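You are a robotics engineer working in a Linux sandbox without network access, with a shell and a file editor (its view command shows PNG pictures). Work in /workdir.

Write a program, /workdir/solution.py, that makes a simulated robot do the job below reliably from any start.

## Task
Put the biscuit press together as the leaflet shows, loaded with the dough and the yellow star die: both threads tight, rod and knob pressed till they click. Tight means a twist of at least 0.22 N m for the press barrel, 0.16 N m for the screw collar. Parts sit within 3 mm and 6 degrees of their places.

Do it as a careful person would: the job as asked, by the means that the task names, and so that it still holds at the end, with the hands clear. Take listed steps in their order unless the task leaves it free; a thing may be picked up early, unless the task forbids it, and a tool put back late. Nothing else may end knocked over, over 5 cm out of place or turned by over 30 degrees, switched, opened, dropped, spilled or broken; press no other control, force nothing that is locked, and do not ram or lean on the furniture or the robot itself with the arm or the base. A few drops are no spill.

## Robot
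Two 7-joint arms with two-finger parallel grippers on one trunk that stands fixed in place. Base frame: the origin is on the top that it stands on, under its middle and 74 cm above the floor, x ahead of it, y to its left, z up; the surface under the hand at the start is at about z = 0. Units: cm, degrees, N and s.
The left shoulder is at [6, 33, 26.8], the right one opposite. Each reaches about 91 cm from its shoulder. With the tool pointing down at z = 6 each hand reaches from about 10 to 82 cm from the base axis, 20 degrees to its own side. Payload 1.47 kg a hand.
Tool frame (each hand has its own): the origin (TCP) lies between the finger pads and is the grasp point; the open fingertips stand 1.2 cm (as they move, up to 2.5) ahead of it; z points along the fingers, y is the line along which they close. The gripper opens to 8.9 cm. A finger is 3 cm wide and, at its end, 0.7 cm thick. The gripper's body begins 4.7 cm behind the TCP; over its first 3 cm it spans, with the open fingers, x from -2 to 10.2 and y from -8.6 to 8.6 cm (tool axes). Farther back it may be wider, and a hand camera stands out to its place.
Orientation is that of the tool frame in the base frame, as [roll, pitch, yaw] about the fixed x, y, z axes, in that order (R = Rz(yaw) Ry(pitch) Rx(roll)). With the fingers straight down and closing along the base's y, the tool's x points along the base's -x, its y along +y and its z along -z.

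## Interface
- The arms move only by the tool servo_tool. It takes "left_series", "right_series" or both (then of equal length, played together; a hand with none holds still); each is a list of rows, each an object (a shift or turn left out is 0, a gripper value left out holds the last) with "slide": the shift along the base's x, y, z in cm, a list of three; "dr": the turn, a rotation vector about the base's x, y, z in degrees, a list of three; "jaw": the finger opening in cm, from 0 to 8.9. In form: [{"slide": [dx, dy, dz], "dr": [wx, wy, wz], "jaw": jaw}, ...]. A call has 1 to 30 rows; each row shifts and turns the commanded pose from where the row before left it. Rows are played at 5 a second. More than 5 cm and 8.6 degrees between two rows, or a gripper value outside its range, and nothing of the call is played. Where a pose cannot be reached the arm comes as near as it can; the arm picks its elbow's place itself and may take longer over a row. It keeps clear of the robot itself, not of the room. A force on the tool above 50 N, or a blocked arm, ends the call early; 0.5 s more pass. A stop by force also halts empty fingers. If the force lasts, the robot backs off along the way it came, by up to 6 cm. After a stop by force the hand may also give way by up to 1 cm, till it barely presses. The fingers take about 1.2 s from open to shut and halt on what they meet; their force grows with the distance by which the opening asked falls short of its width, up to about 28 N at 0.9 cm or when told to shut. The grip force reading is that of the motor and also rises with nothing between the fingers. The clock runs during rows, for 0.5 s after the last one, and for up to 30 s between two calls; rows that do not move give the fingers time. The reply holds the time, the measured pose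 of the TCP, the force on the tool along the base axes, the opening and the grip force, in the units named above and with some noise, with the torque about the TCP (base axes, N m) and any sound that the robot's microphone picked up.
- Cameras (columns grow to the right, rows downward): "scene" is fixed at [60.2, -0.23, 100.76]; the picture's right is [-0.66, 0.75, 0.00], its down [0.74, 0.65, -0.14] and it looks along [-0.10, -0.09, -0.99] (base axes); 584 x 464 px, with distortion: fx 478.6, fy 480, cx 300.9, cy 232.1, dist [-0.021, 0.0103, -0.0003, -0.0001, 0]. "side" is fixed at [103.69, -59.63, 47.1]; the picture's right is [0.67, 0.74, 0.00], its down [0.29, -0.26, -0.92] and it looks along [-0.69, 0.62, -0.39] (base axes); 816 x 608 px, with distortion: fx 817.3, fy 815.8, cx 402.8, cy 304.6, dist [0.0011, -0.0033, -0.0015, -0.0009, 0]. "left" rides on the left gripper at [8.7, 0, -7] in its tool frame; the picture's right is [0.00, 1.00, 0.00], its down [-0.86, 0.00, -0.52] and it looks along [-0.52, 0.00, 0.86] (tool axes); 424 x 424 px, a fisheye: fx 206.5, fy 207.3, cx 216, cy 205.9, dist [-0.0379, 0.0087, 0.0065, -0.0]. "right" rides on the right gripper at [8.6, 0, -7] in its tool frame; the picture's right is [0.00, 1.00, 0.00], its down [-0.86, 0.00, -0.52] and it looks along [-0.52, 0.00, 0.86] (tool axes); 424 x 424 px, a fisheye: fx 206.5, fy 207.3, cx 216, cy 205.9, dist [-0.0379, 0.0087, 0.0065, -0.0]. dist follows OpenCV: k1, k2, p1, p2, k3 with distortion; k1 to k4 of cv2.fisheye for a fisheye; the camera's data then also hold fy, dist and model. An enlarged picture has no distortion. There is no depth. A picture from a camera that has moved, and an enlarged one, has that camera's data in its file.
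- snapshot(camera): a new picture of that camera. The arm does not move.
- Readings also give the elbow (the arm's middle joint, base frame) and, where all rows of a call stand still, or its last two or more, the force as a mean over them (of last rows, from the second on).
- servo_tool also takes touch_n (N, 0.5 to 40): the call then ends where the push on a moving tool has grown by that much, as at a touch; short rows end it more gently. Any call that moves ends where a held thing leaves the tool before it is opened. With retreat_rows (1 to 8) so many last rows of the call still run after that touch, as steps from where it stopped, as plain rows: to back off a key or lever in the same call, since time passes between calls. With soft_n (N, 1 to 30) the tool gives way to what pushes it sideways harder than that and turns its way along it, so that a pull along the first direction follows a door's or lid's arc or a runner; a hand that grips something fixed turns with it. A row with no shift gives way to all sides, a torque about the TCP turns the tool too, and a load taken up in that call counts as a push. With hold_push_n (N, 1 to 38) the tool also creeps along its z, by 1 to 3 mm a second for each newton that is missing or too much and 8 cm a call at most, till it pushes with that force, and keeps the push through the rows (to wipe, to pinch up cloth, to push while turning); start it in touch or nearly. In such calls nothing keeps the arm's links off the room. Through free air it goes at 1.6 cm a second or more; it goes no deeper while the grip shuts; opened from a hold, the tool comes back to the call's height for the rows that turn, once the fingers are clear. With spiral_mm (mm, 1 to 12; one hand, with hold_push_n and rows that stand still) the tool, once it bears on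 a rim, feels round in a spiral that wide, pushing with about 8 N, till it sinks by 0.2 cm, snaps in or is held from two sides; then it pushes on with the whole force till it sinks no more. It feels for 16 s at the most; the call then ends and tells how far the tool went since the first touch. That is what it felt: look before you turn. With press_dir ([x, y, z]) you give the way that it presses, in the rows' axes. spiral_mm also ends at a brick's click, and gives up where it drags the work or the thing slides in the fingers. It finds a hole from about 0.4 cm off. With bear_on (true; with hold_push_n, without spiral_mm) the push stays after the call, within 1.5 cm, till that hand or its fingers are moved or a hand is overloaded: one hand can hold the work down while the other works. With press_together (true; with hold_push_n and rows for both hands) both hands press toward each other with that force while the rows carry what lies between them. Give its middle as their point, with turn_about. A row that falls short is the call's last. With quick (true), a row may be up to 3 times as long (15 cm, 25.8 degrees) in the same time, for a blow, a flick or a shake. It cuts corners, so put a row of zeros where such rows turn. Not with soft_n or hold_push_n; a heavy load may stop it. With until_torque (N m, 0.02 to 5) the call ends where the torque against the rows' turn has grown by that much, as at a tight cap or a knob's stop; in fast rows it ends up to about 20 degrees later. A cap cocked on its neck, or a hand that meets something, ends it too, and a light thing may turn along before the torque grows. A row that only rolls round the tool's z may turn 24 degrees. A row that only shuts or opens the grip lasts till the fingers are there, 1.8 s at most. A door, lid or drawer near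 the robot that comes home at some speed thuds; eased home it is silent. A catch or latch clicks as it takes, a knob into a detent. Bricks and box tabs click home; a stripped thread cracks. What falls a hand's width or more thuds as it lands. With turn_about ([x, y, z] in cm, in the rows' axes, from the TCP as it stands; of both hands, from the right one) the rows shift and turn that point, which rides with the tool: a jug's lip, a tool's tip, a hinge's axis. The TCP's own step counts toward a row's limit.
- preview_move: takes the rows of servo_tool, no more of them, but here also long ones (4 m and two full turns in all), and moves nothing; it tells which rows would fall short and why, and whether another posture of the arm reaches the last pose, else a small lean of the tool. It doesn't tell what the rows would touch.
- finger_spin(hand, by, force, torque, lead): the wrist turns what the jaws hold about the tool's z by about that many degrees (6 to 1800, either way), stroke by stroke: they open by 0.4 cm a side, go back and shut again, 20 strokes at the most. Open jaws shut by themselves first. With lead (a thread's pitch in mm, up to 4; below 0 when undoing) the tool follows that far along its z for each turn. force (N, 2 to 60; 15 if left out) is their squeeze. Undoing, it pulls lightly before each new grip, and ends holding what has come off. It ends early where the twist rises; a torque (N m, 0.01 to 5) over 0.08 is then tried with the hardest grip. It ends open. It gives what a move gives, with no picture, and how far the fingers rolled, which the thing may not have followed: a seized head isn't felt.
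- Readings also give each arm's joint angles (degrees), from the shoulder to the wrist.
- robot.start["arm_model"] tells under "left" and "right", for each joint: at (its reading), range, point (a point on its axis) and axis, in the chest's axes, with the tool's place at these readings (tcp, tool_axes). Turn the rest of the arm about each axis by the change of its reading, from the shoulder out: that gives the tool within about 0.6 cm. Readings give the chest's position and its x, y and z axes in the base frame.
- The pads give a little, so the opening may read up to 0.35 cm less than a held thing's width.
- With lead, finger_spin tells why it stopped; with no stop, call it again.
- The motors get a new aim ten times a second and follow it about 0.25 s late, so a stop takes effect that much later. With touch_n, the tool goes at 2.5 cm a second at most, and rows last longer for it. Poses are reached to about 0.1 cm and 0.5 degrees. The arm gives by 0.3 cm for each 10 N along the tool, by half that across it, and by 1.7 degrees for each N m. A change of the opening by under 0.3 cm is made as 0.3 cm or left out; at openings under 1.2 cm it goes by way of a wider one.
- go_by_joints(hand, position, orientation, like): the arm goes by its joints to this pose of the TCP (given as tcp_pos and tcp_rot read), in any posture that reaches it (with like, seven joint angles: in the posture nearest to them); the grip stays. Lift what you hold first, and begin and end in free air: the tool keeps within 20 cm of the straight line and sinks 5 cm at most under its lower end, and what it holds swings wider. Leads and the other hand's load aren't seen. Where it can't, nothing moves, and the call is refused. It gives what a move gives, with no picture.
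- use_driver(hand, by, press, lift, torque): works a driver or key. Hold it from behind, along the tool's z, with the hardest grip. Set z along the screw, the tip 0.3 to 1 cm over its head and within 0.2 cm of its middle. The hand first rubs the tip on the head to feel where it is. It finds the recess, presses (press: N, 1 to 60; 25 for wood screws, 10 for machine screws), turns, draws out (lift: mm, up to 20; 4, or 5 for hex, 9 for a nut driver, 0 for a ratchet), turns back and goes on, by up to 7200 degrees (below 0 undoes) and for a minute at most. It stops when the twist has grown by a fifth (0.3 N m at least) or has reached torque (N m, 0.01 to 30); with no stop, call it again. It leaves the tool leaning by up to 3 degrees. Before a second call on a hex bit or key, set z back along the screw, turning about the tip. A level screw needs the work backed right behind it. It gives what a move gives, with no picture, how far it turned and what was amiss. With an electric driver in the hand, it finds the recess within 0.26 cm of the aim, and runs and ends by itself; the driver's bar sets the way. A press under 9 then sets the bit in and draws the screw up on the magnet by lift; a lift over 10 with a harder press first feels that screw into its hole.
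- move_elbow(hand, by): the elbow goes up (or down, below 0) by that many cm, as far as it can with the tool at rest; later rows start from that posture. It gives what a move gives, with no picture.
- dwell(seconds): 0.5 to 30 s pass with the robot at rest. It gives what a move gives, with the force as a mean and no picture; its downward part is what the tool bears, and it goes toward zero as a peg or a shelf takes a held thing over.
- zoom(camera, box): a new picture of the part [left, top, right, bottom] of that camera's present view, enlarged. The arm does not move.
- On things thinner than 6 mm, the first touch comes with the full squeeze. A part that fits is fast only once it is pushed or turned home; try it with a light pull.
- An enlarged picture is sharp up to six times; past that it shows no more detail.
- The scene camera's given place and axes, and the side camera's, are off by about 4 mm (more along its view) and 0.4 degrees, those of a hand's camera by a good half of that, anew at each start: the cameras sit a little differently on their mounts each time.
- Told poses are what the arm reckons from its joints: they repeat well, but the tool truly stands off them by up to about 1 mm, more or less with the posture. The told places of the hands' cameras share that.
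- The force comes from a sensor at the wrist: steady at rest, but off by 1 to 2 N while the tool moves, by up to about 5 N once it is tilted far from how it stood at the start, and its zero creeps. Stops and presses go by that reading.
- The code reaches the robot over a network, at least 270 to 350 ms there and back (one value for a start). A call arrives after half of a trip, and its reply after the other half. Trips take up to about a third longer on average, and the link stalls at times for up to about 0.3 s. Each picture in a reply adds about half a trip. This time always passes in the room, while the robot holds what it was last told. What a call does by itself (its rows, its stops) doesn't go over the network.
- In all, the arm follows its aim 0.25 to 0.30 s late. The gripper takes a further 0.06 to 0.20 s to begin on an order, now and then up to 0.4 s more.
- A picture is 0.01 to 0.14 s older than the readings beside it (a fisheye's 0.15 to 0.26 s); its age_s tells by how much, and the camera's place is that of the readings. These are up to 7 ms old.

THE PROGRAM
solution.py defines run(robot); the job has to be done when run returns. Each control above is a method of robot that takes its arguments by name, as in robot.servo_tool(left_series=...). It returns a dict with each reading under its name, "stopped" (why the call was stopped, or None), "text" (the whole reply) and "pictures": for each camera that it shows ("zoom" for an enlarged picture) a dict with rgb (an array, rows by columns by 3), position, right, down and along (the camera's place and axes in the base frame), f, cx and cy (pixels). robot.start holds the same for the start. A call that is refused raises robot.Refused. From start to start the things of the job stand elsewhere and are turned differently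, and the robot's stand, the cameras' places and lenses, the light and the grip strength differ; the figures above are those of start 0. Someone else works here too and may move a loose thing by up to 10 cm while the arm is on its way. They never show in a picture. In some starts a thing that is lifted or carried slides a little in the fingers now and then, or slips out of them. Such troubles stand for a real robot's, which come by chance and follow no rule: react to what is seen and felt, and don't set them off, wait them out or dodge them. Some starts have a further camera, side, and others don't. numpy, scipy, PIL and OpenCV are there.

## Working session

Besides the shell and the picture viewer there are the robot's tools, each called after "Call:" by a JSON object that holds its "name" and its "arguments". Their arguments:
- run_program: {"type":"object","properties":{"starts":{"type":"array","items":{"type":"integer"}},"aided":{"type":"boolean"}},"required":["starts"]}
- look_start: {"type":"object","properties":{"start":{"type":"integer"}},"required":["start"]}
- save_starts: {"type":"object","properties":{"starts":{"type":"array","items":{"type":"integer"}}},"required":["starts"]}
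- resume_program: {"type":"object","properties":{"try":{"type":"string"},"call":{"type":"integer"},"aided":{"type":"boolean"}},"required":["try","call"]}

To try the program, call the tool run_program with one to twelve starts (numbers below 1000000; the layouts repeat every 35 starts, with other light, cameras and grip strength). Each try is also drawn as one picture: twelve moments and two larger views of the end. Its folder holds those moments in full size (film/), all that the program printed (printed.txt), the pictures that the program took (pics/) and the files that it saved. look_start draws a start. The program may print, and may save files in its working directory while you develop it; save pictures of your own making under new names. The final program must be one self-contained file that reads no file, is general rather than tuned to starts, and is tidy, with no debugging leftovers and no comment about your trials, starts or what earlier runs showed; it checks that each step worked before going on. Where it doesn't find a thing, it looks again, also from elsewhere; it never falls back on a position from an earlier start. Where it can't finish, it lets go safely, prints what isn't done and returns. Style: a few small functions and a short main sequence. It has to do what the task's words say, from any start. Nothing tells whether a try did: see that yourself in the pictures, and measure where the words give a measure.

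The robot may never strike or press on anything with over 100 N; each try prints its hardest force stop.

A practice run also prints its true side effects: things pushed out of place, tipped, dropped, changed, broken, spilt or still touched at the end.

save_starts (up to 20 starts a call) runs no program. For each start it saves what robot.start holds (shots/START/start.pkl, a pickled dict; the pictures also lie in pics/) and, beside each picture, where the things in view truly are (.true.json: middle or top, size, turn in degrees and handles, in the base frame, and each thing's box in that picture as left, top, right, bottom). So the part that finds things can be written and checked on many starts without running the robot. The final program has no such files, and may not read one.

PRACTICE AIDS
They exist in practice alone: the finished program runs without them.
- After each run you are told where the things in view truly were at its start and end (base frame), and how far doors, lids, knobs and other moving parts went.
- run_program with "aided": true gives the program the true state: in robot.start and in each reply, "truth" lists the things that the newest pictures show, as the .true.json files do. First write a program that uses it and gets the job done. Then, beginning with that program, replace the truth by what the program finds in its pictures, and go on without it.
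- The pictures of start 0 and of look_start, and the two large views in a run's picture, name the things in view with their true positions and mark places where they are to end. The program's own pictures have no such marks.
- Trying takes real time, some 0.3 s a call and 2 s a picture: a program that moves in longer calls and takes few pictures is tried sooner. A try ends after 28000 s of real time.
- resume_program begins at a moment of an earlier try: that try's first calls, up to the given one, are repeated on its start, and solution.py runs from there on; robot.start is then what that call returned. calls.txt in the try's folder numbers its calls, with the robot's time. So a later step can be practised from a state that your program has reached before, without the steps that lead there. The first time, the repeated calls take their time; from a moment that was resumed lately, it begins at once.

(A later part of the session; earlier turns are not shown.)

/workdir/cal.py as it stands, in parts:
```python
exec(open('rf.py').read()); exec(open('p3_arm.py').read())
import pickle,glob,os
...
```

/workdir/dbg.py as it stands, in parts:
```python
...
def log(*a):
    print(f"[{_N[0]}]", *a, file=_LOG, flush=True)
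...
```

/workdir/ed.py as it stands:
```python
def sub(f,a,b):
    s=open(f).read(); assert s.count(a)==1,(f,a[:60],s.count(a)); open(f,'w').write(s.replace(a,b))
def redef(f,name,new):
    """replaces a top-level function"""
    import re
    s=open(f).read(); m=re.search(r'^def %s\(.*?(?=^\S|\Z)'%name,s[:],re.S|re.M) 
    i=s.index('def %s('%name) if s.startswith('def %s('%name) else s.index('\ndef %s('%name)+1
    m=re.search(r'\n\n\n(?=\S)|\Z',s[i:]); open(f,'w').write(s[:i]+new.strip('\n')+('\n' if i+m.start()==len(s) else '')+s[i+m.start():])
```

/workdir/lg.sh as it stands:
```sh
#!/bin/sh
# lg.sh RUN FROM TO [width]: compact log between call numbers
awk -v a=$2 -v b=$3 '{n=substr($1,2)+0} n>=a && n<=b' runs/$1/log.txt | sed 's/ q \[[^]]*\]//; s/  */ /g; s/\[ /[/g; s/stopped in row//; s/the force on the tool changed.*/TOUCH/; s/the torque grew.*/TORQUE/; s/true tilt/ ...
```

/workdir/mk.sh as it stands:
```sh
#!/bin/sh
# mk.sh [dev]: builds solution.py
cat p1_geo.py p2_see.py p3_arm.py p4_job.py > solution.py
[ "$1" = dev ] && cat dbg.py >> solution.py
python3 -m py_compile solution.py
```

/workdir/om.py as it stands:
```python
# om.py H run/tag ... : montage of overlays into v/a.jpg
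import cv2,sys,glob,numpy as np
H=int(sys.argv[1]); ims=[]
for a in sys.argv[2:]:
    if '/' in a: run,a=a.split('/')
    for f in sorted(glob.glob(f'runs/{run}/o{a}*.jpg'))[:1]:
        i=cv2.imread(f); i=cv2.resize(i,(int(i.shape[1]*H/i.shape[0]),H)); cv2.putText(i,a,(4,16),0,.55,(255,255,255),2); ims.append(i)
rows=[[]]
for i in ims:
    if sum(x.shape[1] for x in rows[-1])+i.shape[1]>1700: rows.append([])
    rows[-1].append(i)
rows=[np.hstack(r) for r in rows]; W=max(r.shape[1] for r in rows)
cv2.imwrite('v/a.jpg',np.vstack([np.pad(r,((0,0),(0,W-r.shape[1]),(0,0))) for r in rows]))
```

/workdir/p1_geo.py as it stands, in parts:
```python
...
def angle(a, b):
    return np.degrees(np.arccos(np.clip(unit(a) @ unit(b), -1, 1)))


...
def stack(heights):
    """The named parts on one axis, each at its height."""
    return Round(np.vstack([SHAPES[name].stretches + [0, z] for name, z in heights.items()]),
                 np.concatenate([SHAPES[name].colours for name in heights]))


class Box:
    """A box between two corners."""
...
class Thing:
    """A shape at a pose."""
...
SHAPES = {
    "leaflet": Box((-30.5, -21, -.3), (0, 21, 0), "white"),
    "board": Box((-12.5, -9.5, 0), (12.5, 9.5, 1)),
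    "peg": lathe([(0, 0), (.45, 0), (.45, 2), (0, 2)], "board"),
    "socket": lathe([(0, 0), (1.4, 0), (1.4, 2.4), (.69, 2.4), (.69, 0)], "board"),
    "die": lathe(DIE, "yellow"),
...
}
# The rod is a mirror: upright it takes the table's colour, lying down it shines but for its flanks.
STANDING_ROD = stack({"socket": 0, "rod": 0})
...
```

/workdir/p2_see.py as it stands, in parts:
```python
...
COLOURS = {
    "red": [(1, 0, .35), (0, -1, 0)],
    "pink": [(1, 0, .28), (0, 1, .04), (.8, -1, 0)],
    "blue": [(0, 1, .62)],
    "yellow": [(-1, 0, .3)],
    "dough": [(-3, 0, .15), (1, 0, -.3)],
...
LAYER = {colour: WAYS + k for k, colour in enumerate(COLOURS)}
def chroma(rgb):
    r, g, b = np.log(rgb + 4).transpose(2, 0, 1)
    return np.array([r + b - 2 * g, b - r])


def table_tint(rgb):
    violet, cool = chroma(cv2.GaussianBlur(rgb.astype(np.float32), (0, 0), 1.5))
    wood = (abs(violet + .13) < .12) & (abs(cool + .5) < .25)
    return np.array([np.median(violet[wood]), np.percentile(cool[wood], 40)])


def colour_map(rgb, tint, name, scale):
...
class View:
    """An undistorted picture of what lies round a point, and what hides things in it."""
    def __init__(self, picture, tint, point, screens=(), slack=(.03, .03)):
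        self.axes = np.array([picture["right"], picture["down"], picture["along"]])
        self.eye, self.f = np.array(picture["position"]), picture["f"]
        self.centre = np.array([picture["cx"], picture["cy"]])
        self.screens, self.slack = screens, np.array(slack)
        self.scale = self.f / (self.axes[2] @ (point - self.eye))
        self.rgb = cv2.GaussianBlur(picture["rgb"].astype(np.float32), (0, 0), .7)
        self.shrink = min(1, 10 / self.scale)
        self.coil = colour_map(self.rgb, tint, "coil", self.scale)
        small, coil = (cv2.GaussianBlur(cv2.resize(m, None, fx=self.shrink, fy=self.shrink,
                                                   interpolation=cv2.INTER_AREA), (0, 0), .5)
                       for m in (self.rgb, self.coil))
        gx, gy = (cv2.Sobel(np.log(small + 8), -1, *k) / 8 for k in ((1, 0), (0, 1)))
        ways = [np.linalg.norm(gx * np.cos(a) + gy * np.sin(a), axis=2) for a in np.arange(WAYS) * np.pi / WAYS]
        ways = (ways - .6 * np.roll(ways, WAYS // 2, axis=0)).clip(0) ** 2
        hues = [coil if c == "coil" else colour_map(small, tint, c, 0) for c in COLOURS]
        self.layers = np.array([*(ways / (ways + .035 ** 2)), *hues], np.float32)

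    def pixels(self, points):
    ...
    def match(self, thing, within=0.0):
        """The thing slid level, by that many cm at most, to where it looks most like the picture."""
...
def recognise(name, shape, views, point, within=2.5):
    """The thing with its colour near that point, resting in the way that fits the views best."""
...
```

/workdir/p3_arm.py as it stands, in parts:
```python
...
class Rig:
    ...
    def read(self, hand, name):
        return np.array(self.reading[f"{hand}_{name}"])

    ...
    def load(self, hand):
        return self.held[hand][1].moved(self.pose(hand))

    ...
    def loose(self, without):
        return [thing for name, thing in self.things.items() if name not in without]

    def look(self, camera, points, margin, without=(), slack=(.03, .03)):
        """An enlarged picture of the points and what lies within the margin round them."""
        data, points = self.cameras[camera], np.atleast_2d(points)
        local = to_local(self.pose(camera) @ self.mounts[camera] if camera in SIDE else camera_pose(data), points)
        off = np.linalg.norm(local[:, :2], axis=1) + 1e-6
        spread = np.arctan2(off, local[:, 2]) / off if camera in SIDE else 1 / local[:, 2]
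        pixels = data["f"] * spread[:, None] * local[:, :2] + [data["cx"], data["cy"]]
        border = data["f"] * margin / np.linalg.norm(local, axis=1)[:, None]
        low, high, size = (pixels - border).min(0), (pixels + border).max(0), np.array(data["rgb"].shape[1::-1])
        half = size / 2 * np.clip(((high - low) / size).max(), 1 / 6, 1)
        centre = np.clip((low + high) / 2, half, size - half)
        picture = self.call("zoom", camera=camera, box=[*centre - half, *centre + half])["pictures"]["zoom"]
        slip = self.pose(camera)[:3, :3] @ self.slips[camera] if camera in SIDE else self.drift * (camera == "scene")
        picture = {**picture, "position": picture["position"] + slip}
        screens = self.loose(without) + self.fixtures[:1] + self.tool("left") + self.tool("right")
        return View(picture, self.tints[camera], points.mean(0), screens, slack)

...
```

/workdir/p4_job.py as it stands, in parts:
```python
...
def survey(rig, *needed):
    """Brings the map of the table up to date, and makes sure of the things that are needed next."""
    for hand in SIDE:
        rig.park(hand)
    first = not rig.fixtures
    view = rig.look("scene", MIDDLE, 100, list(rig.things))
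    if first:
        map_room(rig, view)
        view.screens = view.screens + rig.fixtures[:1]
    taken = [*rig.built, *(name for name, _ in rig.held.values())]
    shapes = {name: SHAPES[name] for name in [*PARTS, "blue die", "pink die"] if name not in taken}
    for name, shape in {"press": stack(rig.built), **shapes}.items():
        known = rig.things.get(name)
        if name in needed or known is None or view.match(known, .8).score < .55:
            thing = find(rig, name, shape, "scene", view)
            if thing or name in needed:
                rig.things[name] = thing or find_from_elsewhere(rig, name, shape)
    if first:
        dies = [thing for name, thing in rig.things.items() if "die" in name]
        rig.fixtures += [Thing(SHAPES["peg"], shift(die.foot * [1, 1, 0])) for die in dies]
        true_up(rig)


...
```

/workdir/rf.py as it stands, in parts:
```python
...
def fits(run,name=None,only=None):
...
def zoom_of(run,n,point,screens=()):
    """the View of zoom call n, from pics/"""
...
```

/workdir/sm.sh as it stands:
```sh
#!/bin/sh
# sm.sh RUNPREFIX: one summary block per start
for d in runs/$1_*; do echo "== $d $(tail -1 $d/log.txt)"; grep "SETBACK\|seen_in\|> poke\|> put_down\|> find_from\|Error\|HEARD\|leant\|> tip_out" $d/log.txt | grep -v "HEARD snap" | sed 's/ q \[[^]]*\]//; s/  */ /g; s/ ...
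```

```bash
cd /workdir; sh mk.sh; cp solution.py sol_v3.py; sh sm.sh 053
```

```text
== runs/053_start176 [599] cpu 119.138344387
[53] .63 z1.44,0.5;[53] > poke ['right', 'die'];[112] .77 z2.99,0.2;[219] .81 z2.26,0.5;[253] .69 z1.41,2.7;[288] .83 z8.23,0.9;[297] SETBACK in easiest there is no room for a grip;[310] SETBACK in pick_up the rod is no longer where it was;[350] .68 z10.21,0.7;[386] .91 z11.91,0.4;[501] .92 z11.21,0.3;[556] .90 z13.89,2.4;[598] .86 z19.74,0.3;
== runs/053_start179 [618] cpu 86.646703235
[52] .65 z1.37,0.2;[52] > poke ['right', 'die'];[110] .77 z3.,0.3;[220] .77 z2.25,0.4;[272] .73 z1.51,2.2;[309] .81 z8.27,0.9;[344] .65 z10.19,0.7;[383] .92 z11.91,0.6;[512] .93 z11.22,0.3;[518] > find_from_elsewhere ['spring'];[575] .91 z13.69,3.6;[617] .85 z19.73,0.2;
== runs/053_start182 [556] cpu 75.069247164
[49] .83 z2.6,0.9;[49] > poke ['right', 'die'];[106] .79 z2.98,0.2;[215] .76 z2.23,0.2;[250] .73 z2.05,0.5;[284] .85 z8.28,0.8;[318] .71 z10.18,0.8;[354] .93 z11.93,0.5;[475] .94 z11.22,0.3;[511] .90 z13.6,3.9;[555] .86 z19.69,0.0;
== runs/053_start185 [587] cpu 82.792966761
[49] .57 z1.34,0.2;[49] > poke ['right', 'die'];[104] .79 z3.,0.1;[217] .79 z2.26,0.4;[235] SETBACK in line_up the dough slipped from the fingers;[288] .77 z2.05,1.4;[325] .83 z8.3,1.1;[357] .64 z10.2,0.5;[393] .91 z11.94,0.6;[504] .91 z11.23,0.6;[542] .86 z13.69,5.0;[586] .85 z19.74,0.1;
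== runs/053_start188 [580] cpu 91.30484764
[53] .85 z2.61,1.0;[53] > poke ['right', 'die'];[110] .81 z3.01,0.4;[215] .80 z2.25,0.4;[250] .71 z1.61,1.6;[284] .88 z8.26,0.9;[291] > find_from_elsewhere ['rod'];[324] .68 z10.12,0.1;[334] SETBACK in pick_up the collar is no longer where it was;[350] SETBACK in pick_up the collar is no longer where it was;[390] .92 z11.91,0.4;[498] .91 z11.23,0.5;[534] .90 z13.64,2.7;[579] .86 z19.71,0.2;
== runs/053_start189 [606] cpu 98.456841166
[52] .63 z1.37,0.5;[52] > poke ['right', 'die'];[110] .81 z3.01,0.2;[220] .79 z2.26,0.3;[257] .71 z1.73,1.5;[294] .86 z8.22,1.3;[329] .67 z10.1,0.2;[368] .92 z11.9,0.4;[482] .94 z11.23,0.2;[488] > find_from_elsewhere ['spring'];[497] SETBACK in pick_up the spring is no longer where it was;[508] > find_from_elsewhere ['spring'];[563] .85 z13.87,1.7;[605] .86 z19.74,0.3;
== runs/053_start192 [701] cpu 95.888455155
[51] .61 z1.39,0.2;[51] > poke ['right', 'die'];[107] .82 z3.,0.2;[280] .78 z2.25,0.2;[289] SETBACK in pick_up the dough is no longer where it was;[332] .72 z1.74,0.6;[366] .85 z8.29,1.2;[398] .64 z10.16,0.2;[435] .91 z11.91,0.4;[610] .93 z11.23,0.3;[647] .82 z13.81,6.5;[647] > poke ['left', 'spring'];[655] .78 z13.72,0.7;[700] .85 z19.74,0.4;
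== runs/053_start193 [622] cpu 90.918773023
[53] .67 z1.39,0.3;[53] > poke ['right', 'die'];[119] .81 z2.99,0.0;[226] .77 z2.23,0.4;[232] > find_from_elsewhere ['dough'];[276] .67 z1.68,1.2;[314] .82 z8.3,1.1;[350] .64 z10.13,0.2;[387] .93 z11.87,0.3;[521] .93 z11.19,0.3;[558] .89 z13.59,0.9;[620] .81 z19.7,0.2;
== runs/053_start194 [607] cpu 90.542631028
[52] .61 z1.41,0.1;[52] > poke ['right', 'die'];[111] .81 z2.98,0.1;[223] .79 z2.27,0.3;[260] .70 z1.63,0.9;[297] .88 z8.28,1.2;[334] .69 z10.1,4.6;[375] .92 z11.95,0.1;[504] .91 z11.24,0.2;[510] > find_from_elsewhere ['spring'];[563] .86 z13.72,0.8;[606] .88 z19.71,0.2;
== runs/053_start196 [557] cpu 81.553857272
[52] .69 z1.38,0.3;[52] > poke ['right', 'die'];[108] .80 z2.99,0.5;[214] .76 z2.27,0.3;[248] .69 z1.63,1.4;[287] .83 z8.25,1.1;[320] .66 z10.09,3.3;[358] .92 z11.89,0.6;[470] .91 z11.24,0.4;[510] .89 z13.66,0.7;[556] .85 z19.73,0.3;
== runs/053_start197 [589] cpu 76.038820155
[50] .67 z1.37,0.4;[50] > poke ['right', 'die'];[106] .75 z2.99,0.2;[243] .76 z2.23,0.2;[277] .70 z1.45,0.9;[312] .85 z8.26,0.5;[344] .69 z10.07,1.4;[380] .90 z11.88,0.7;[503] .92 z11.22,0.3;[539] .91 z13.9,7.0;[539] > poke ['left', 'spring'];[547] .87 z13.9,4.1;[588] .86 z19.69,0.7;
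== runs/053_start198 [660] cpu 92.388617672
[50] .66 z1.44,0.3;[50] > poke ['right', 'die'];[72] SETBACK in pick_up the barrel slipped from the fingers;[124] .78 z2.92,0.5;[255] .75 z2.22,0.1;[307] .78 z1.85,1.5;[317] SETBACK in pick_up the piston is no longer where it was;[354] .83 z8.25,0.8;[386] .69 z10.24,3.7;[422] .90 z11.85,0.3;[553] .91 z11.17,0.2;[592] .88 z13.62,1.6;[611] SETBACK in line_up the knob slipped from the fingers;[659] .85 z19.64,0.0;
```

```bash
cd /workdir && sh lg.sh 053_start176 289 326 135 | sed 's/F \[[^]]*\] Mz.*op//' ; echo; sh lg.sh 053_start188 326 362 135 | sed 's/F \[[^]]*\] Mz.*op//' | grep -v joints
```

```text
[289] t636 L joints [34.93 38.06 31.98]  8.87 0.0 
[291] rec press sc 0.90 foot [47.72 -0.31 -0.07] tilt 0.0 err [0.12 -0.01 -0.07] tt 0 ['291_scene']
[292] rec rod sc 0.74 foot [36.13 26.36 0.9 ] tilt 0.0 err [0.03 -0.04 -0.15] tt 0 ['292_scene']
[292] > pick_up ['rod']
[293] t642 L jaw 3.6 [34.96 38.02 32.06]  3.56 0.1 
[294] t644 L joints [36.08 26.31 26.91]  3.56 0.1 
[295] rec rod sc 0.74 foot [35.9 26.36 1.03] tilt 0.0 err [-0.2 -0.04 -0.02] tt 0 ['295_left']
[296] t646 L joints [35.89 26.36 17.99]  3.56 0.1 
[297] rec rod sc 0.88 foot [28.36 26.08 0.9 ] tilt 90.0 err [-7.76 -5.57 -5.4 ] tt 0 ['295_left', '297_left']
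[297] > recover []
[299] t659 L jaw 5.6 [35.9 26.36 17.97]  5.55 0.0 
[300] t661 R jaw 6.4 [34.99 -38. 32.04]  6.39 0.1 
[300] > do_step ['rod']
[300] > survey ['press', 'rod']
[301] t662 L joints [34.96 38.01 31.98]  5.55 0.1 
[303] rec press sc 0.89 foot [47.71 -0.32 -0.06] tilt 0.0 err [0.11 -0.02 -0.06] tt 0 ['303_scene']
[304] rec rod sc 0.72 foot [28.24 16.08 0.86] tilt 90.0 err [-7.75 -5.07 -5.45] tt 0 ['304_scene']
[304] > pick_up ['rod']
[305] t682 L jaw 3.6 [34.96 38. 31.96]  3.56 0.1 
[306] t684 L joints [34.49 26.79 24.03]  3.56 0.2 
[307] t687 L joints [28.4 17.66 16.33]  3.56 0.0 
[308] rec rod sc 0.84 foot [28.33 26.16 0.97] tilt 90.0 err [-7.87 -5.49 -5.32] tt 0 ['308_left']
[309] t698 L joints [28.41 22.83 7.34]  3.6 0.2 
[310] rec rod sc 0.16 foot [28.4 26.13 0.52] tilt 90.0 err [-8.88 -5.38 -5.78] tt 0 ['308_left', '310_left']
[310] SETBACK in pick_up the rod is no longer where it was
[310] > recover []
[312] t703 L jaw 5.6 [28.35 22.87 7.2 ]  5.55 0.1 
[313] t705 R jaw 8.4 [34.98 -38.01 32.05]  8.4 0.0 
[314] t710 L 11 rows [28.33 19.47 16.58]  5.55 0.0 
[314] > do_step ['rod']
[314] > survey ['press', 'rod']
[315] t713 L joints [34.06 27.59 23.98]  5.55 0.0 
[316] t716 L joints [34.99 38.04 32.04]  5.55 0.1 
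[318] rec press sc 0.90 foot [47.71 -0.31 -0.05] tilt 0.0 err [0.11 -0.01 -0.05] tt 0 ['318_scene']
[319] rec rod sc 0.00 foot [24.87 26.24 0.93] tilt 90.0 err [-9.78 -5.21 -5.37] tt 0 ['319_scene']
[320] rec rod sc 0.76 foot [36.12 26.36 0.91] tilt 0.0 err [0.02 -0.04 -0.14] tt 0 ['320_scene']
[320] > pick_up ['rod']
[321] t722 L jaw 3.6 [34.99 38.01 32.01]  3.56 0.1 
[322] t725 L joints [36.06 26.31 26.93]  3.56 0.0 
[323] rec rod sc 0.75 foot [35.9 26.29 0.77] tilt 0.0 err [-0.2 -0.11 -0.28] tt 0 ['323_left']
[324] t728 L joints [35.96 26.39 17.91]  3.56 0.1 
[325] rec rod sc 0.74 foot [35.99 26.36 1.16] tilt 0.0 err [-0.11 -0.04 0.11] tt 0 ['323_left', '325_left']
[326] t731 L joints [35.95 26.32 16.94]  3.56 0.1 

[327] rec press sc 0.84 foot [48.21 1.49 0.02] tilt 0.0 err [0.11 -0.01 0.02] tt 0 ['327_scene']
[328] rec collar sc 0.92 foot [47.08 14.78 0.66] tilt 0.0 err [-0.02 0.28 -0.39] tt 0 ['328_scene']
[328] > pick_up ['collar']
[329] t707 L jaw 8.4 [34.97 38.05 31.99]  8.36 0.0 
[332] rec collar sc 0.68 foot [46.84 14.55 0.57] tilt 0.0 err [-0.26 0.05 -0.48] tt 0 ['332_left']
[334] rec collar sc 0.19 foot [47.24 16.77 0.49] tilt 0.0 err [-1.96 -4.53 -0.56] tt 0 ['332_left', '334_left']
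[334] SETBACK in pick_up the collar is no longer where it was
[334] > recover []
[336] t721 L jaw 8.9 [46.95 14.56 9.64]  8.84 0.0 
[337] t723 R jaw 8.9 [34.98 -38.03 31.94]  8.88 0.0 
[338] t727 L 11 rows [46.98 14.51 19.64]  8.84 0.0 
[338] > do_step ['collar']
[338] > survey ['press', 'collar']
[342] rec press sc 0.83 foot [48.22 1.48 0.05] tilt 0.0 err [0.12 -0.02 0.05] tt 0 ['342_scene']
[343] rec collar sc 0.03 foot [45.56 14. 0.58] tilt 0.0 err [-4.24 -9.1 -0.47] tt 0 ['343_scene']
[344] rec collar sc 0.92 foot [49.75 23.42 0.66] tilt 0.0 err [-0.05 0.32 -0.39] tt 0 ['344_scene']
[344] > pick_up ['collar']
[345] t738 L jaw 8.4 [35.03 37.99 32.07]  8.36 0.0 
[348] rec collar sc 0.76 foot [49.51 23.1 0.69] tilt 0.0 err [-0.29 -0. -0.36] tt 0 ['348_left']
[350] rec collar sc 0.60 foot [49.63 23.08 0.93] tilt 0.0 err [-0.17 -0.02 -0.12] tt 0 ['348_left', '350_left']
[350] SETBACK in pick_up the collar is no longer where it was
[350] > recover []
[352] t750 L jaw 8.9 [49.63 23.1 9.62]  8.84 0.0 
[353] t752 R jaw 8.9 [34.97 -38.03 31.96]  8.88 0.0 
[353] > do_step ['collar']
[353] > survey ['press', 'collar']
[357] rec press sc 0.83 foot [48.22 1.49 0.05] tilt 0.0 err [0.12 -0.01 0.05] tt 0 ['357_scene']
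[358] rec collar sc 0.93 foot [49.75 23.43 0.65] tilt 0.0 err [-0.05 0.33 -0.4 ] tt 0 ['358_scene']
[358] > pick_up ['collar']
[359] t761 L jaw 8.4 [35. 38. 32.06]  8.36 0.0 
[362] rec collar sc 0.92 foot [49.73 23.12 0.98] tilt 0.0 err [-0.07 0.02 -0.07] tt 0 ['362_left']
```

```bash
cd /workdir && python3 om.py 330 053_start176/295 297 304 308 310 053_start188/332 348 350 362 364
```

```text
(no output)
```

View /workdir/v/a.jpg

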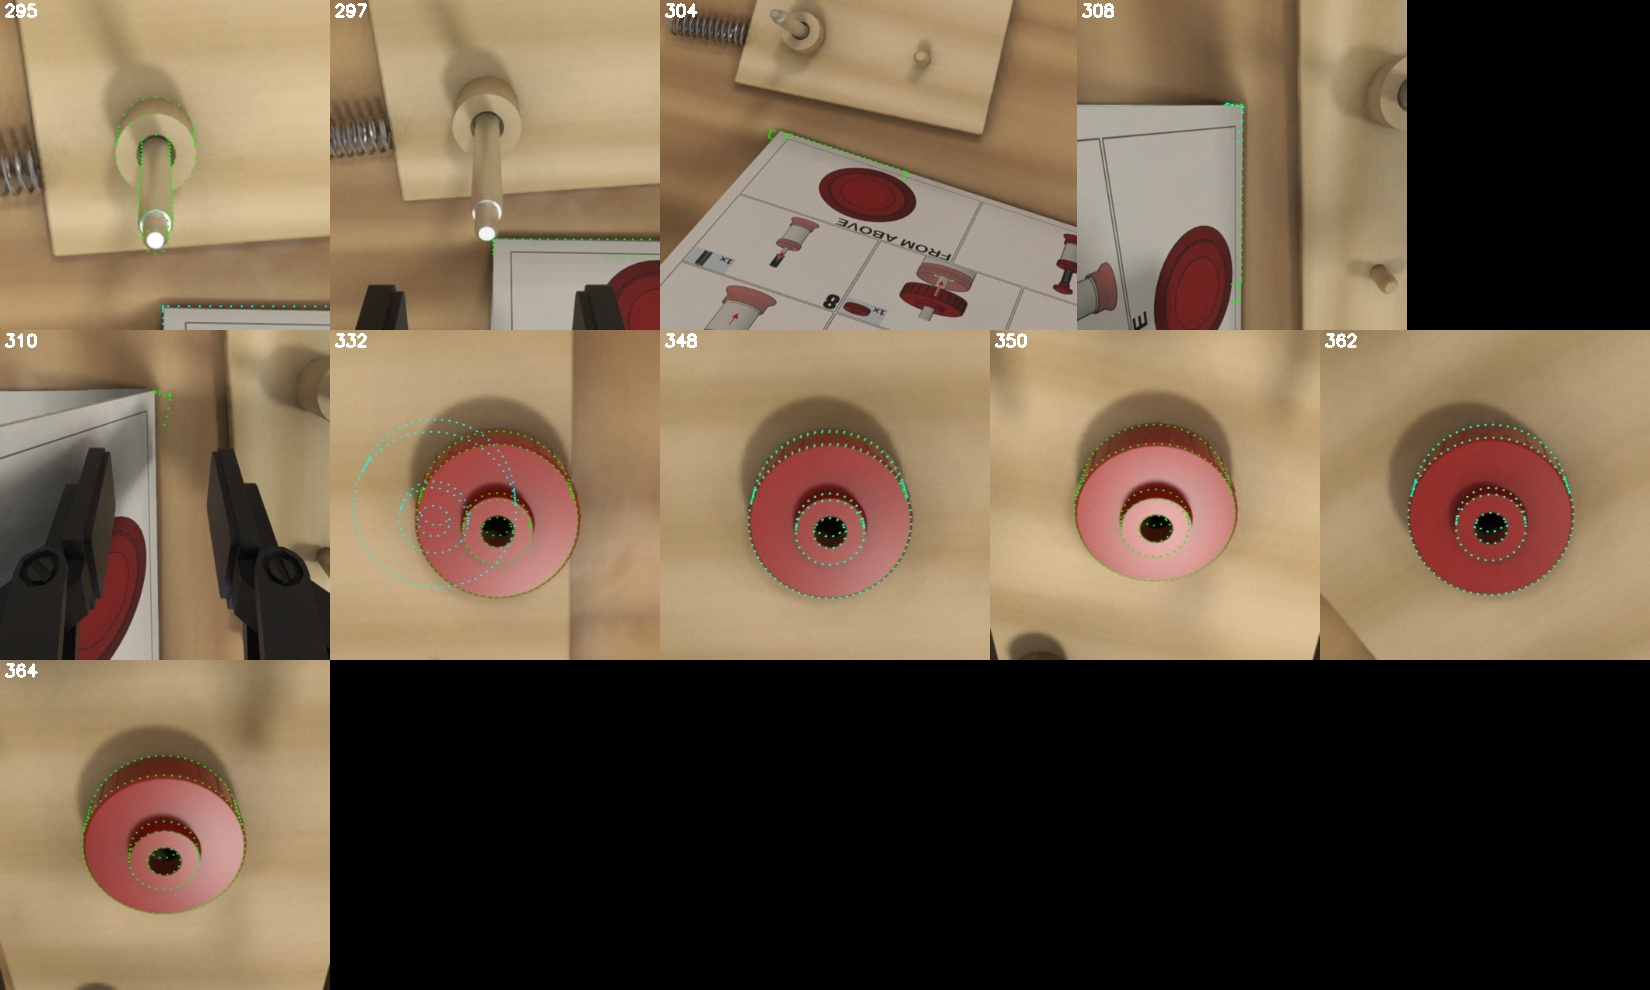

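```bash
cd /workdir && cat > /tmp/c.py <<'E'
from ed import *
sub('p2_see.py','''        hues = [coil if c == "coil" else colour_map(small, tint, c, 0) for c in COLOURS]
        self.layers = np.array([*(ways / (ways + .035 ** 2)), *hues], np.float32)
''','''        hues = {c: coil if c == "coil" else colour_map(small, tint, c, 0) for c in COLOURS}
        hues["red"] = (hues["red"] + .6 * hues["pink"]).clip(0, 1)      # glare turns it pink
        self.layers = np.array([*(ways / (ways + .035 ** 2)), *hues.values()], np.float32)
''')
sub('p1_geo.py','''# The rod is a mirror''','''# What is blanked out of the pictures: more than the leaflet, whose white edge looks like a lying rod.
LEAFLET_MASK = Box((-31, -21.8, -.3), (0, 21.8, 1))
# The rod is a mirror''')
sub('p3_arm.py','''    def look(self, camera''','''    def masks(self):
        return [Thing(LEAFLET_MASK, leaflet.pose) for leaflet in self.fixtures[:1]]

    def look(self, camera''')
sub('p3_arm.py','self.loose(without) + self.fixtures[:1] + self.tool','self.loose(without) + self.masks() + self.tool')
sub('p4_job.py','view.screens + rig.fixtures[:1]','view.screens + rig.masks()')
E
python3 - < /tmp/c.py; cat > /tmp/c.py <<'E'
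exec(open('rf.py').read())
import glob,re
def recs(run,name):
    for l in open(f'runs/{run}/log.txt'):
        m=re.match(r'\[(\d+)\]\s+rec %s sc (\S+) foot \[([^\]]*)\]'%name,l)
        if m: yield int(m[1]),float(m[2]),np.array(m[3].split(),float),re.findall(r"'(\d+)_(\w+)'",l)
run='053_start176'
lf=[s for r in fits(run,'press',[288]) for s in r['views'][0].screens if isinstance(s.shape,Box) and s.shape.reach>20][0]
for n,sc,foot,tags in recs(run,'rod'):
    if n in (297,304,308):
        for scr in (lf,Thing(LEAFLET_MASK,lf.pose)):
            p=np.array([35.9,26.36,10.8]) if n==297 else np.array([28.3,21,.5])
            vs=[zoom_of(run,int(t[0]),p,[scr]) for t in tags]; t=recognise('rod',SHAPES['rod'],vs,p); print(n,sc,round(t.score,2),t.foot,round(angle(t.axis,Z)))
run='053_start188'
for n,sc,foot,tags in recs(run,'collar'):
    if sc>.5:
        vs=[zoom_of(run,int(t[0]),foot+Z) for t in tags]; t=recognise('collar',SHAPES['collar'],vs,foot+1.5*Z); print(n,sc,round(t.score,2),end=' | ')
print()
for d in sorted(glob.glob('runs/053_*')):
    run=d[5:]
    for n,sc,foot,tags in list(recs(run,'pink die'))[:1]:
        v=zoom_of(run,n,foot); print(sc,[round(recognise(k,s,[v],foot+.4*Z).score,2) for k,s in (('collar',SHAPES['collar']),('knob',SHAPES['knob']),('press',stack({'ring':0})))],end=' ')
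E
python3 - < /tmp/c.py 2>&1 | sed 's/np.float64//g'
```

```text
297 0.88 0.74 [35.71 26.51  1.01] 0
297 0.88 0.74 [35.71 26.51  1.01] 0
304 0.72 0.8 [27.87 15.84  0.93] 90
304 0.72 0.37 [31.77 17.26  0.89] 0
308 0.84 0.83 [28.19 25.96  1.3 ] 90
308 0.84 0.41 [28.08 24.68  0.44] 0
14 0.94 0.92 | 328 0.92 0.93 | 332 0.68 0.78 | 344 0.92 0.93 | 348 0.76 0.84 | 350 0.6 0.76 | 358 0.93 0.91 | 362 0.92 0.9 | 364 0.8 0.84 | 
0.84 [(0.45), (0.33), (0.26)] 0.83 [(0.43), (0.37), (0.26)] 0.84 [(0.46), (0.35), (0.26)] 0.84 [(0.46), (0.32), (0.24)] 0.83 [(0.43), (0.34), (0.25)] 0.82 [(0.44), (0.32), (0.27)] 0.83 [(0.44), (0.34), (0.25)] 0.42 [(0.25), (0.23), (0.18)] 0.84 [(0.46), (0.34), (0.24)] 0.82 [(0.46), (0.33), (0.26)] 0.84 [(0.45), (0.32), (0.27)] 0.84 [(0.44), (0.31), (0.25)] 
```

```bash
cd /workdir; sh lg.sh 053_start193 4 32 120 | grep " rec "; sh lg.sh 053_start193 227 236 120 | grep " rec "; for d in runs/05[13]_* runs/049_*; do echo -n "${d#runs/} "; for k in "pink die" "blue die" die dough spring rod piston; do echo -n "$k $(sh lg.sh ${d#runs/} 4 30 200 | grep "rec $k sc" | grep scene | sed 's/.* sc //; s/ .*//' | sort | tail -1) "; done; echo; done
```

```text
[8] rec press sc 0.93 foot [46.99 -5.03 0.02] tilt 0.0 err [-0.51 0.17 0.02] tt 0 ['008_scene']
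[9] rec die sc 0.90 foot [49.35 -22.66 1.92] tilt 0.0 err [-0.55 0.04 -0.13] tt 0 ['009_scene']
[10] rec barrel sc 0.82 foot [32.21 -25.26 3.07] tilt 89.8 err [-0.74 -0.01 -0.42] tt 90 ['010_scene']
[11] rec dough sc 0.63 foot [52.41 28.52 2.99] tilt 106.3 err [11.49 44.06 -1.98] tt 0 ['011_scene']
[12] rec dough sc 0.43 foot [56.21 17.71 2.52] tilt 88.3 err [13. 30.19 -1.49] tt 0 ['012_scene']
[13] rec dough sc 0.50 foot [48.9 24.54 2.11] tilt 85.1 err [4.99 43.12 -1.73] tt 0 ['013_scene']
[14] rec piston sc 0.81 foot [37.36 11.11 1.24] tilt 22.6 err [-0.34 0.22 0.5 ] tt 22 ['014_scene']
[15] rec piston sc 0.39 foot [9.58 -34.4 1.38] tilt 33.4 err [-27.47 -45.34 0.48] tt 22 ['015_scene']
[16] rec collar sc 0.92 foot [53.67 23.39 0.61] tilt 0.0 err [-0.63 0.19 -0.44] tt 0 ['016_scene']
[17] rec spring sc 0.87 foot [55.08 11.92 -0.31] tilt 0.0 err [-0.92 0.02 -1.31] tt 0 ['017_scene']
[18] rec knob sc 0.88 foot [57.16 38.06 0.26] tilt 0.0 err [-0.14 0.06 0.26] tt 180 ['018_scene']
[19] rec blue die sc 0.83 foot [53.06 -16.47 1.92] tilt 0.0 ['019_scene']
[20] rec pink die sc 0.42 foot [53.64 -28.47 1.94] tilt 0.0 ['020_scene']
[25] rec die sc 0.90 foot [49.96 -22.81 1.83] tilt 0.0 err [0.06 -0.11 -0.22] tt 0 ['025_right']
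[27] rec die sc 0.91 foot [50.01 -22.77 2.03] tilt 0.5 err [0.11 -0.07 -0.02] tt 0 ['025_right', '027_right']
[229] rec press sc 0.89 foot [47.67 -5.35 0.18] tilt 0.0 err [0.17 -0.15 0.18] tt 0 ['229_scene']
[230] rec dough sc 0.59 foot [58.87 28.35 1.2 ] tilt 70.2 err [12.05 43.75 -1.85] tt 0 ['230_scene']
[231] rec dough sc 0.48 foot [57.68 12.89 2.79] tilt 93.6 err [13.35 31.45 -1.51] tt 0 ['231_scene']
[232] rec dough sc 0.44 foot [49.95 24.04 2.57] tilt 89.1 err [5.87 42.63 -1.49] tt 0 ['232_scene']
051_start22 pink die 0.85 blue die 0.82 die 0.90 dough 0.85 spring 0.86 rod  piston 0.92 
051_start55 pink die 0.85 blue die 0.80 die 0.89 dough 0.86 spring 0.87 rod  piston 0.91 
051_start58 pink die 0.85 blue die 0.81 die 0.89 dough 0.88 spring 0.83 rod  piston 0.91 
051_start59 pink die 0.82 blue die 0.84 die 0.91 dough 0.77 spring 0.87 rod  piston 0.92 
053_start176 pink die 0.84 blue die 0.81 die 0.90 dough 0.86 spring 0.21 rod  piston 0.93 
053_start179 pink die 0.83 blue die 0.83 die 0.91 dough 0.87 spring 0.37 rod  piston 0.94 
053_start182 pink die 0.84 blue die 0.82 die 0.90 dough 0.87 spring 0.85 rod  piston 0.88 
053_start185 pink die 0.84 blue die 0.82 die 0.90 dough 0.86 spring 0.89 rod  piston 0.91 
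053_start188 pink die 0.83 blue die 0.81 die 0.88 dough 0.87 spring 0.81 rod  piston 0.88 
053_start189 pink die 0.82 blue die 0.80 die 0.89 dough 0.87 spring 0.18 rod  piston 0.92 
053_start192 pink die 0.83 blue die 0.83 die 0.89 dough 0.88 spring 0.88 rod  piston 0.91 
053_start193 pink die 0.42 blue die 0.83 die 0.90 dough 0.63 spring 0.87 rod  piston 0.81 
053_start194 pink die 0.84 blue die 0.81 die 0.89 dough 0.83 spring 0.24 rod  piston 0.90 
053_start196 pink die 0.82 blue die 0.81 die 0.89 dough 0.89 spring 0.88 rod  piston 0.90 
053_start197 pink die 0.84 blue die 0.81 die 0.90 dough 0.81 spring 0.87 rod  piston 0.90 
053_start198 pink die 0.84 blue die 0.82 die 0.89 dough 0.85 spring 0.85 rod  piston 0.91 
049_start20 pink die 0.85 blue die 0.82 die 0.89 dough 0.89 spring 0.91 rod  piston 0.91 
049_start21 pink die 0.84 blue die 0.83 die 0.91 dough 0.88 spring 0.84 rod  piston 0.91 
049_start22 pink die 0.85 blue die 0.82 die 0.90 dough 0.85 spring 0.86 rod  piston 0.92 
049_start23 pink die 0.84 blue die 0.80 die 0.90 dough 0.87 spring 0.87 rod  piston 0.91 
049_start24 pink die 0.85 blue die 0.84 die 0.92 dough 0.79 spring 0.86 rod  piston 0.91 
```

```bash
cd /workdir && cat > /tmp/c.py <<'E'
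exec(open('rf.py').read())
import glob
rows=[]
for run,cols in (('053_start193',('dough','pink')),('053_start179',('coil','dough')),('053_start194',('coil','dough'))):
    zs=sorted(glob.glob(f'runs/{run}/pics/*_zoom.png'),key=lambda f:int(f.split('/')[-1].split('_')[0]))
    t0=table_tint(load(f'runs/{run}/pics/000_scene.png')['rgb']); p=load(zs[0]); print(run,t0,table_tint(p['rgb']),p['rgb'].shape)
    v=View(p,t0,np.array([42.,0,0]))
    rows.append(np.hstack([p['rgb'][:,:,::-1]]+[cv2.cvtColor(np.uint8(255*cv2.resize(v.layers[LAYER[c]],p['rgb'].shape[1::-1])),cv2.COLOR_GRAY2BGR) for c in cols]))
W=max(r.shape[1] for r in rows)
cv2.imwrite('v/a.jpg',np.vstack([np.pad(r,((0,0),(0,W-r.shape[1]),(0,0))) for r in rows]))
for d in sorted(glob.glob('runs/05[13]_*')):
    zs=sorted(glob.glob(f'{d}/pics/*_zoom.png'),key=lambda f:int(f.split('/')[-1].split('_')[0]))
    print(table_tint(load(f'{d}/pics/000_scene.png')['rgb'])-table_tint(load(zs[0])['rgb']),end=' ')
E
python3 - < /tmp/c.py
```

```text
053_start193 [-0.09 -0.49] [-0.09 -0.49] (462, 584, 3)
053_start179 [-0.14 -0.6 ] [-0.14 -0.6 ] (462, 584, 3)
053_start194 [-0.13 -0.53] [-0.13 -0.53] (462, 584, 3)
[ 0. -0.] [-0. -0.] [-0.   -0.01] [-0. -0.] [ 0.   -0.01] [ 0. -0.] [-0. -0.] [-0. -0.] [ 0.   -0.01] [-0. -0.] [0.   0.01] [-0. -0.] [-0.   -0.01] [-0. -0.] [-0. -0.] [-0. -0.] 
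```

View /workdir/v/a.jpg

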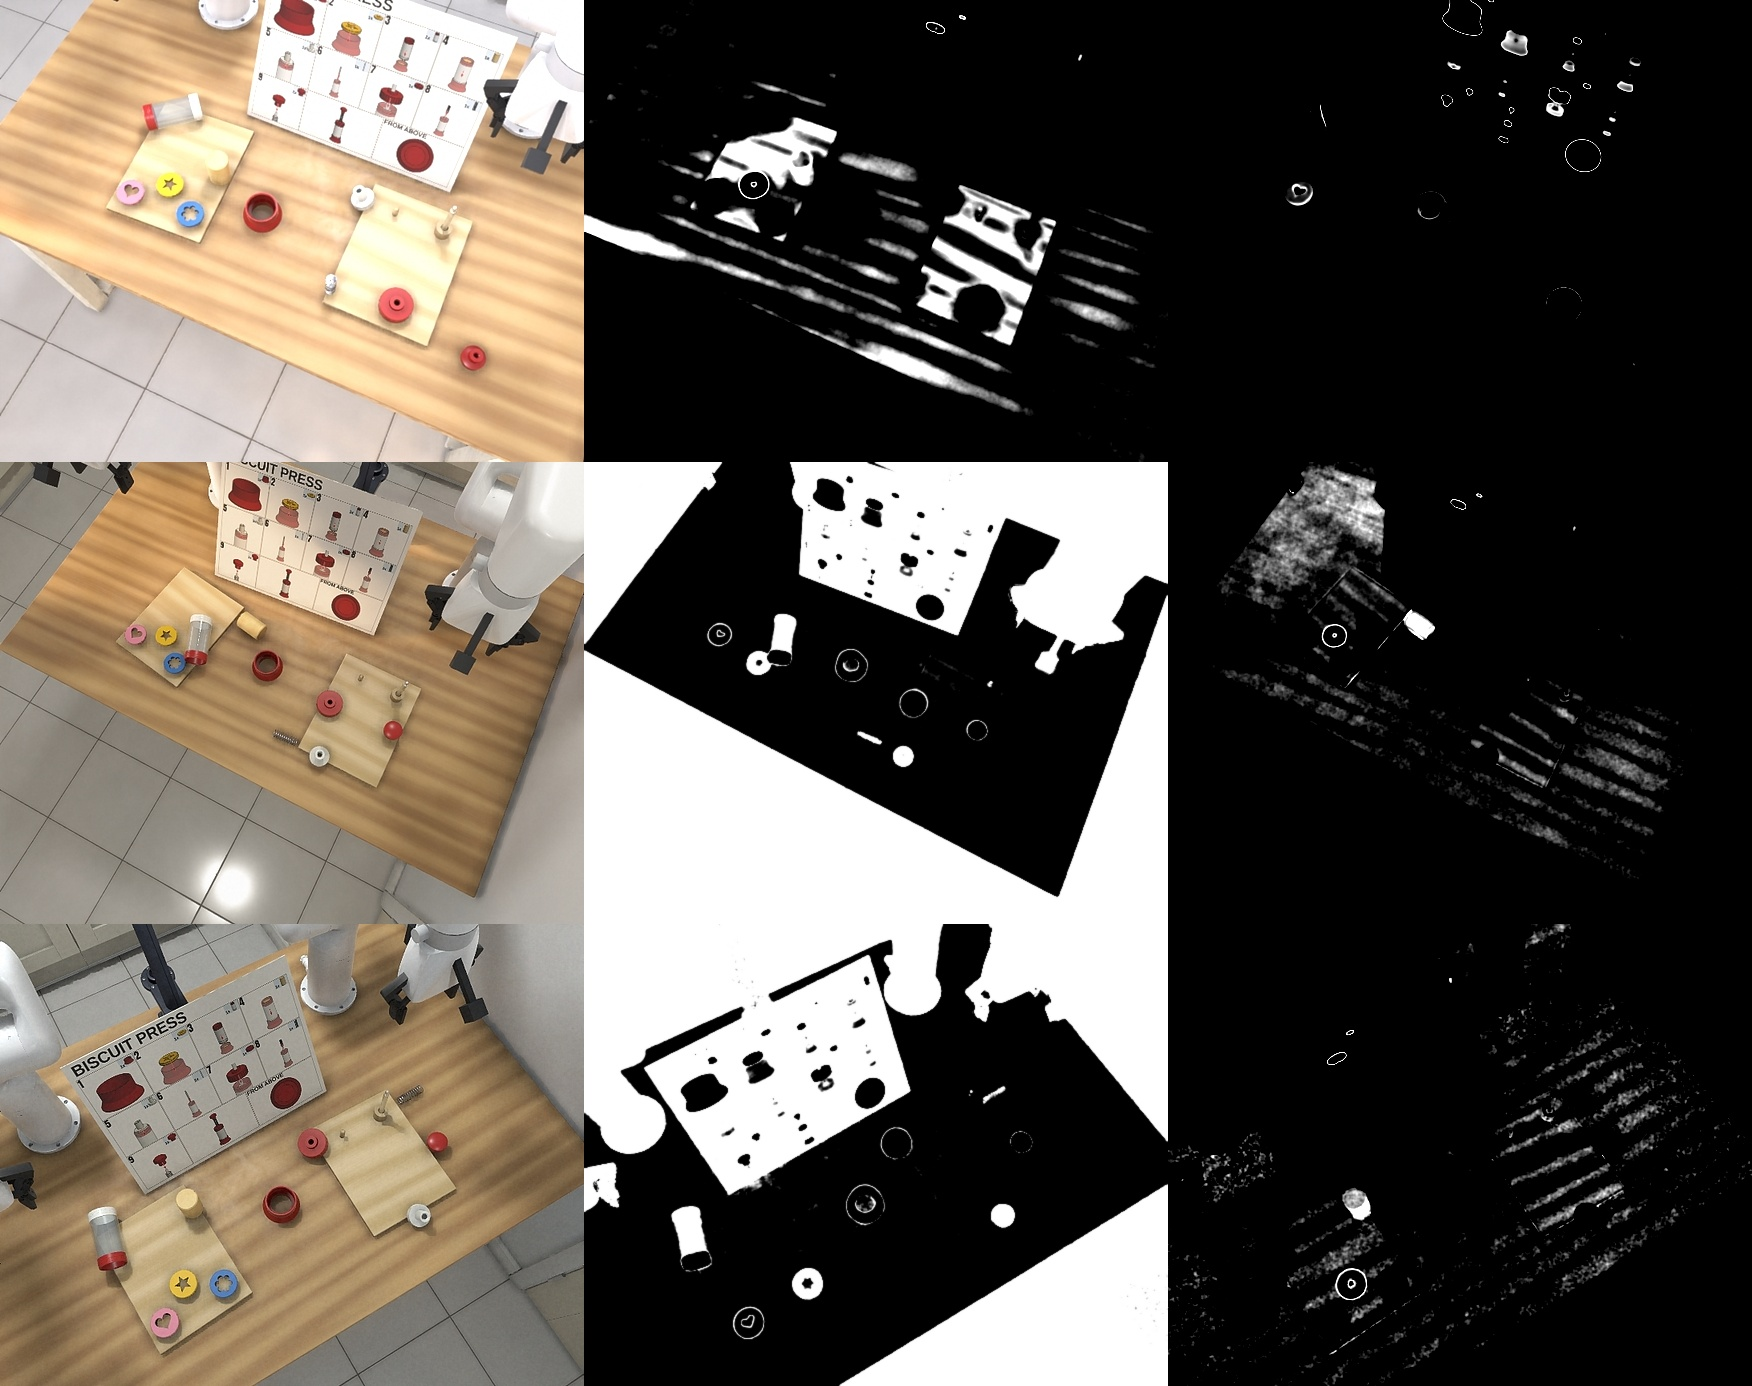

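```bash
cd /workdir && for r in 179 194 176 189; do sh lg.sh 053_start$r 4 26 120 | grep "rec spring"; done; cat > /tmp/c.py <<'E'
exec(open('rf.py').read())
import glob
out={}
for d in glob.glob('shots/*/pics')+glob.glob('runs/0[45]*/pics'):
    n=d.split('/')[1].split('start')[-1]
    for c in ('scene','left','right'):
        im=cv2.imread(f'{d}/000_{c}.png')
        if im is None: continue
        rgb=cv2.GaussianBlur(im[:,:,::-1].astype(np.float32),(0,0),1.5); vi,co=chroma(rgb)
        w=(abs(vi+.13)<.12)&(abs(co+.5)<.25)
        out.setdefault(c,{})[n]=int(np.percentile(rgb[...,0][w],75))
for c,o in out.items():
    s=sorted(o.items(),key=lambda x:x[1]); print(c,len(s),s[:4],s[len(s)//2],s[-7:])
E
python3 - < /tmp/c.py
```

```text
[13] rec spring sc 0.37 foot [52.92 -23.47 0.25] tilt 76.5 err [-5.76 -30.57 -0.1 ] tt 90 ['013_scene']
[14] rec spring sc 0.34 foot [53.33 -19.31 0.2 ] tilt 0.0 err [-4.97 -29.11 2. ] tt 90 ['014_scene']
[15] rec spring sc 0.21 foot [53.73 -18.72 0.51] tilt 0.0 err [-4.57 -28.52 2.31] tt 90 ['015_scene']
[13] rec spring sc 0.24 foot [53.04 -15.92 0.36] tilt 0.0 err [15.94 -49.92 2.16] tt 90 ['013_scene']
[14] rec spring sc 0.21 foot [52.52 -15.5 0.31] tilt 0.0 err [15.42 -49.5 2.11] tt 90 ['014_scene']
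[15] rec spring sc 0.21 foot [52.47 -15.55 0.24] tilt 0.0 err [15.37 -49.55 2.04] tt 90 ['015_scene']
[13] rec spring sc 0.21 foot [57.29 -13.76 0.47] tilt 0.0 err [22.79 -47.46 2.27] tt 90 ['013_scene']
[14] rec spring sc 0.19 foot [57.39 -13.63 0.57] tilt 0.0 err [22.89 -47.33 2.37] tt 90 ['014_scene']
[15] rec spring sc 0.21 foot [56.94 -16.14 0.74] tilt 0.0 err [22.44 -49.84 2.54] tt 90 ['015_scene']
[13] rec spring sc 0.18 foot [55.39 -15.64 0.23] tilt 0.0 err [18.19 -48.74 2.03] tt 90 ['013_scene']
[14] rec spring sc 0.12 foot [56.75 -17.81 0.14] tilt 0.0 err [19.55 -50.91 1.94] tt 90 ['014_scene']
[15] rec spring sc 0.14 foot [56.75 -17.74 0.46] tilt 0.0 err [19.55 -50.84 2.26] tt 90 ['015_scene']
scene 54 [('0', 126), ('188', 136), ('176', 137), ('77', 149)] ('189', 176) [('24', 196), ('22', 198), ('74', 200), ('196', 204), ('83', 206), ('144', 211), ('193', 254)]
left 54 [('179', 154), ('188', 155), ('106', 158), ('13', 160)] ('20', 179) [('24', 196), ('185', 201), ('77', 204), ('17', 205), ('84', 207), ('189', 218), ('21', 220)]
right 54 [('9', 147), ('194', 153), ('7', 156), ('18', 157)] ('10', 184) [('83', 204), ('192', 204), ('24', 207), ('198', 207), ('0', 217), ('36', 220), ('74', 227)][ WARN:0@1.832] global loadsave.cpp:275 findDecoder imread_('runs/046_start14/pics/000_scene.png'): can't open/read file: check file path/integrity
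[ WARN:0@1.832] global loadsave.cpp:275 findDecoder imread_('runs/046_start14/pics/000_left.png'): can't open/read file: check file path/integrity
[ WARN:0@1.832] global loadsave.cpp:275 findDecoder imread_('runs/046_start14/pics/000_right.png'): can't open/read file: check file path/integrity
[ WARN:0@2.748] global loadsave.cpp:275 findDecoder imread_('runs/047_start14/pics/000_scene.png'): can't open/read file: check file path/integrity
[ WARN:0@2.748] global loadsave.cpp:275 findDecoder imread_('runs/047_start14/pics/000_left.png'): can't open/read file: check file path/integrity
[ WARN:0@2.748] global loadsave.cpp:275 findDecoder imread_('runs/047_start14/pics/000_right.png'): can't open/read file: check file path/integrity
[ WARN:0@2.748] global loadsave.cpp:275 findDecoder imread_('runs/045_start13/pics/000_scene.png'): can't open/read file: check file path/integrity
[ WARN:0@2.748] global loadsave.cpp:275 findDecoder imread_('runs/045_start13/pics/000_left.png'): can't open/read file: check file path/integrity
[ WARN:0@2.748] global loadsave.cpp:275 findDecoder imread_('runs/045_start13/pics/000_right.png'): can't open/read file: check file path/integrity
[ WARN:0@2.748] global loadsave.cpp:275 findDecoder imread_('runs/052_start58/pics/000_scene.png'): can't open/read file: check file path/integrity
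[ WARN:0@2.748] global loadsave.cpp:275 findDecoder imread_('runs/052_start58/pics/000_left.png'): can't open/read file: check file path/integrity
[ WARN:0@2.748] global loadsave.cpp:275 findDecoder imread_('runs/052_start58/pics/000_right.png'): can't open/read file: check file path/integrity
```

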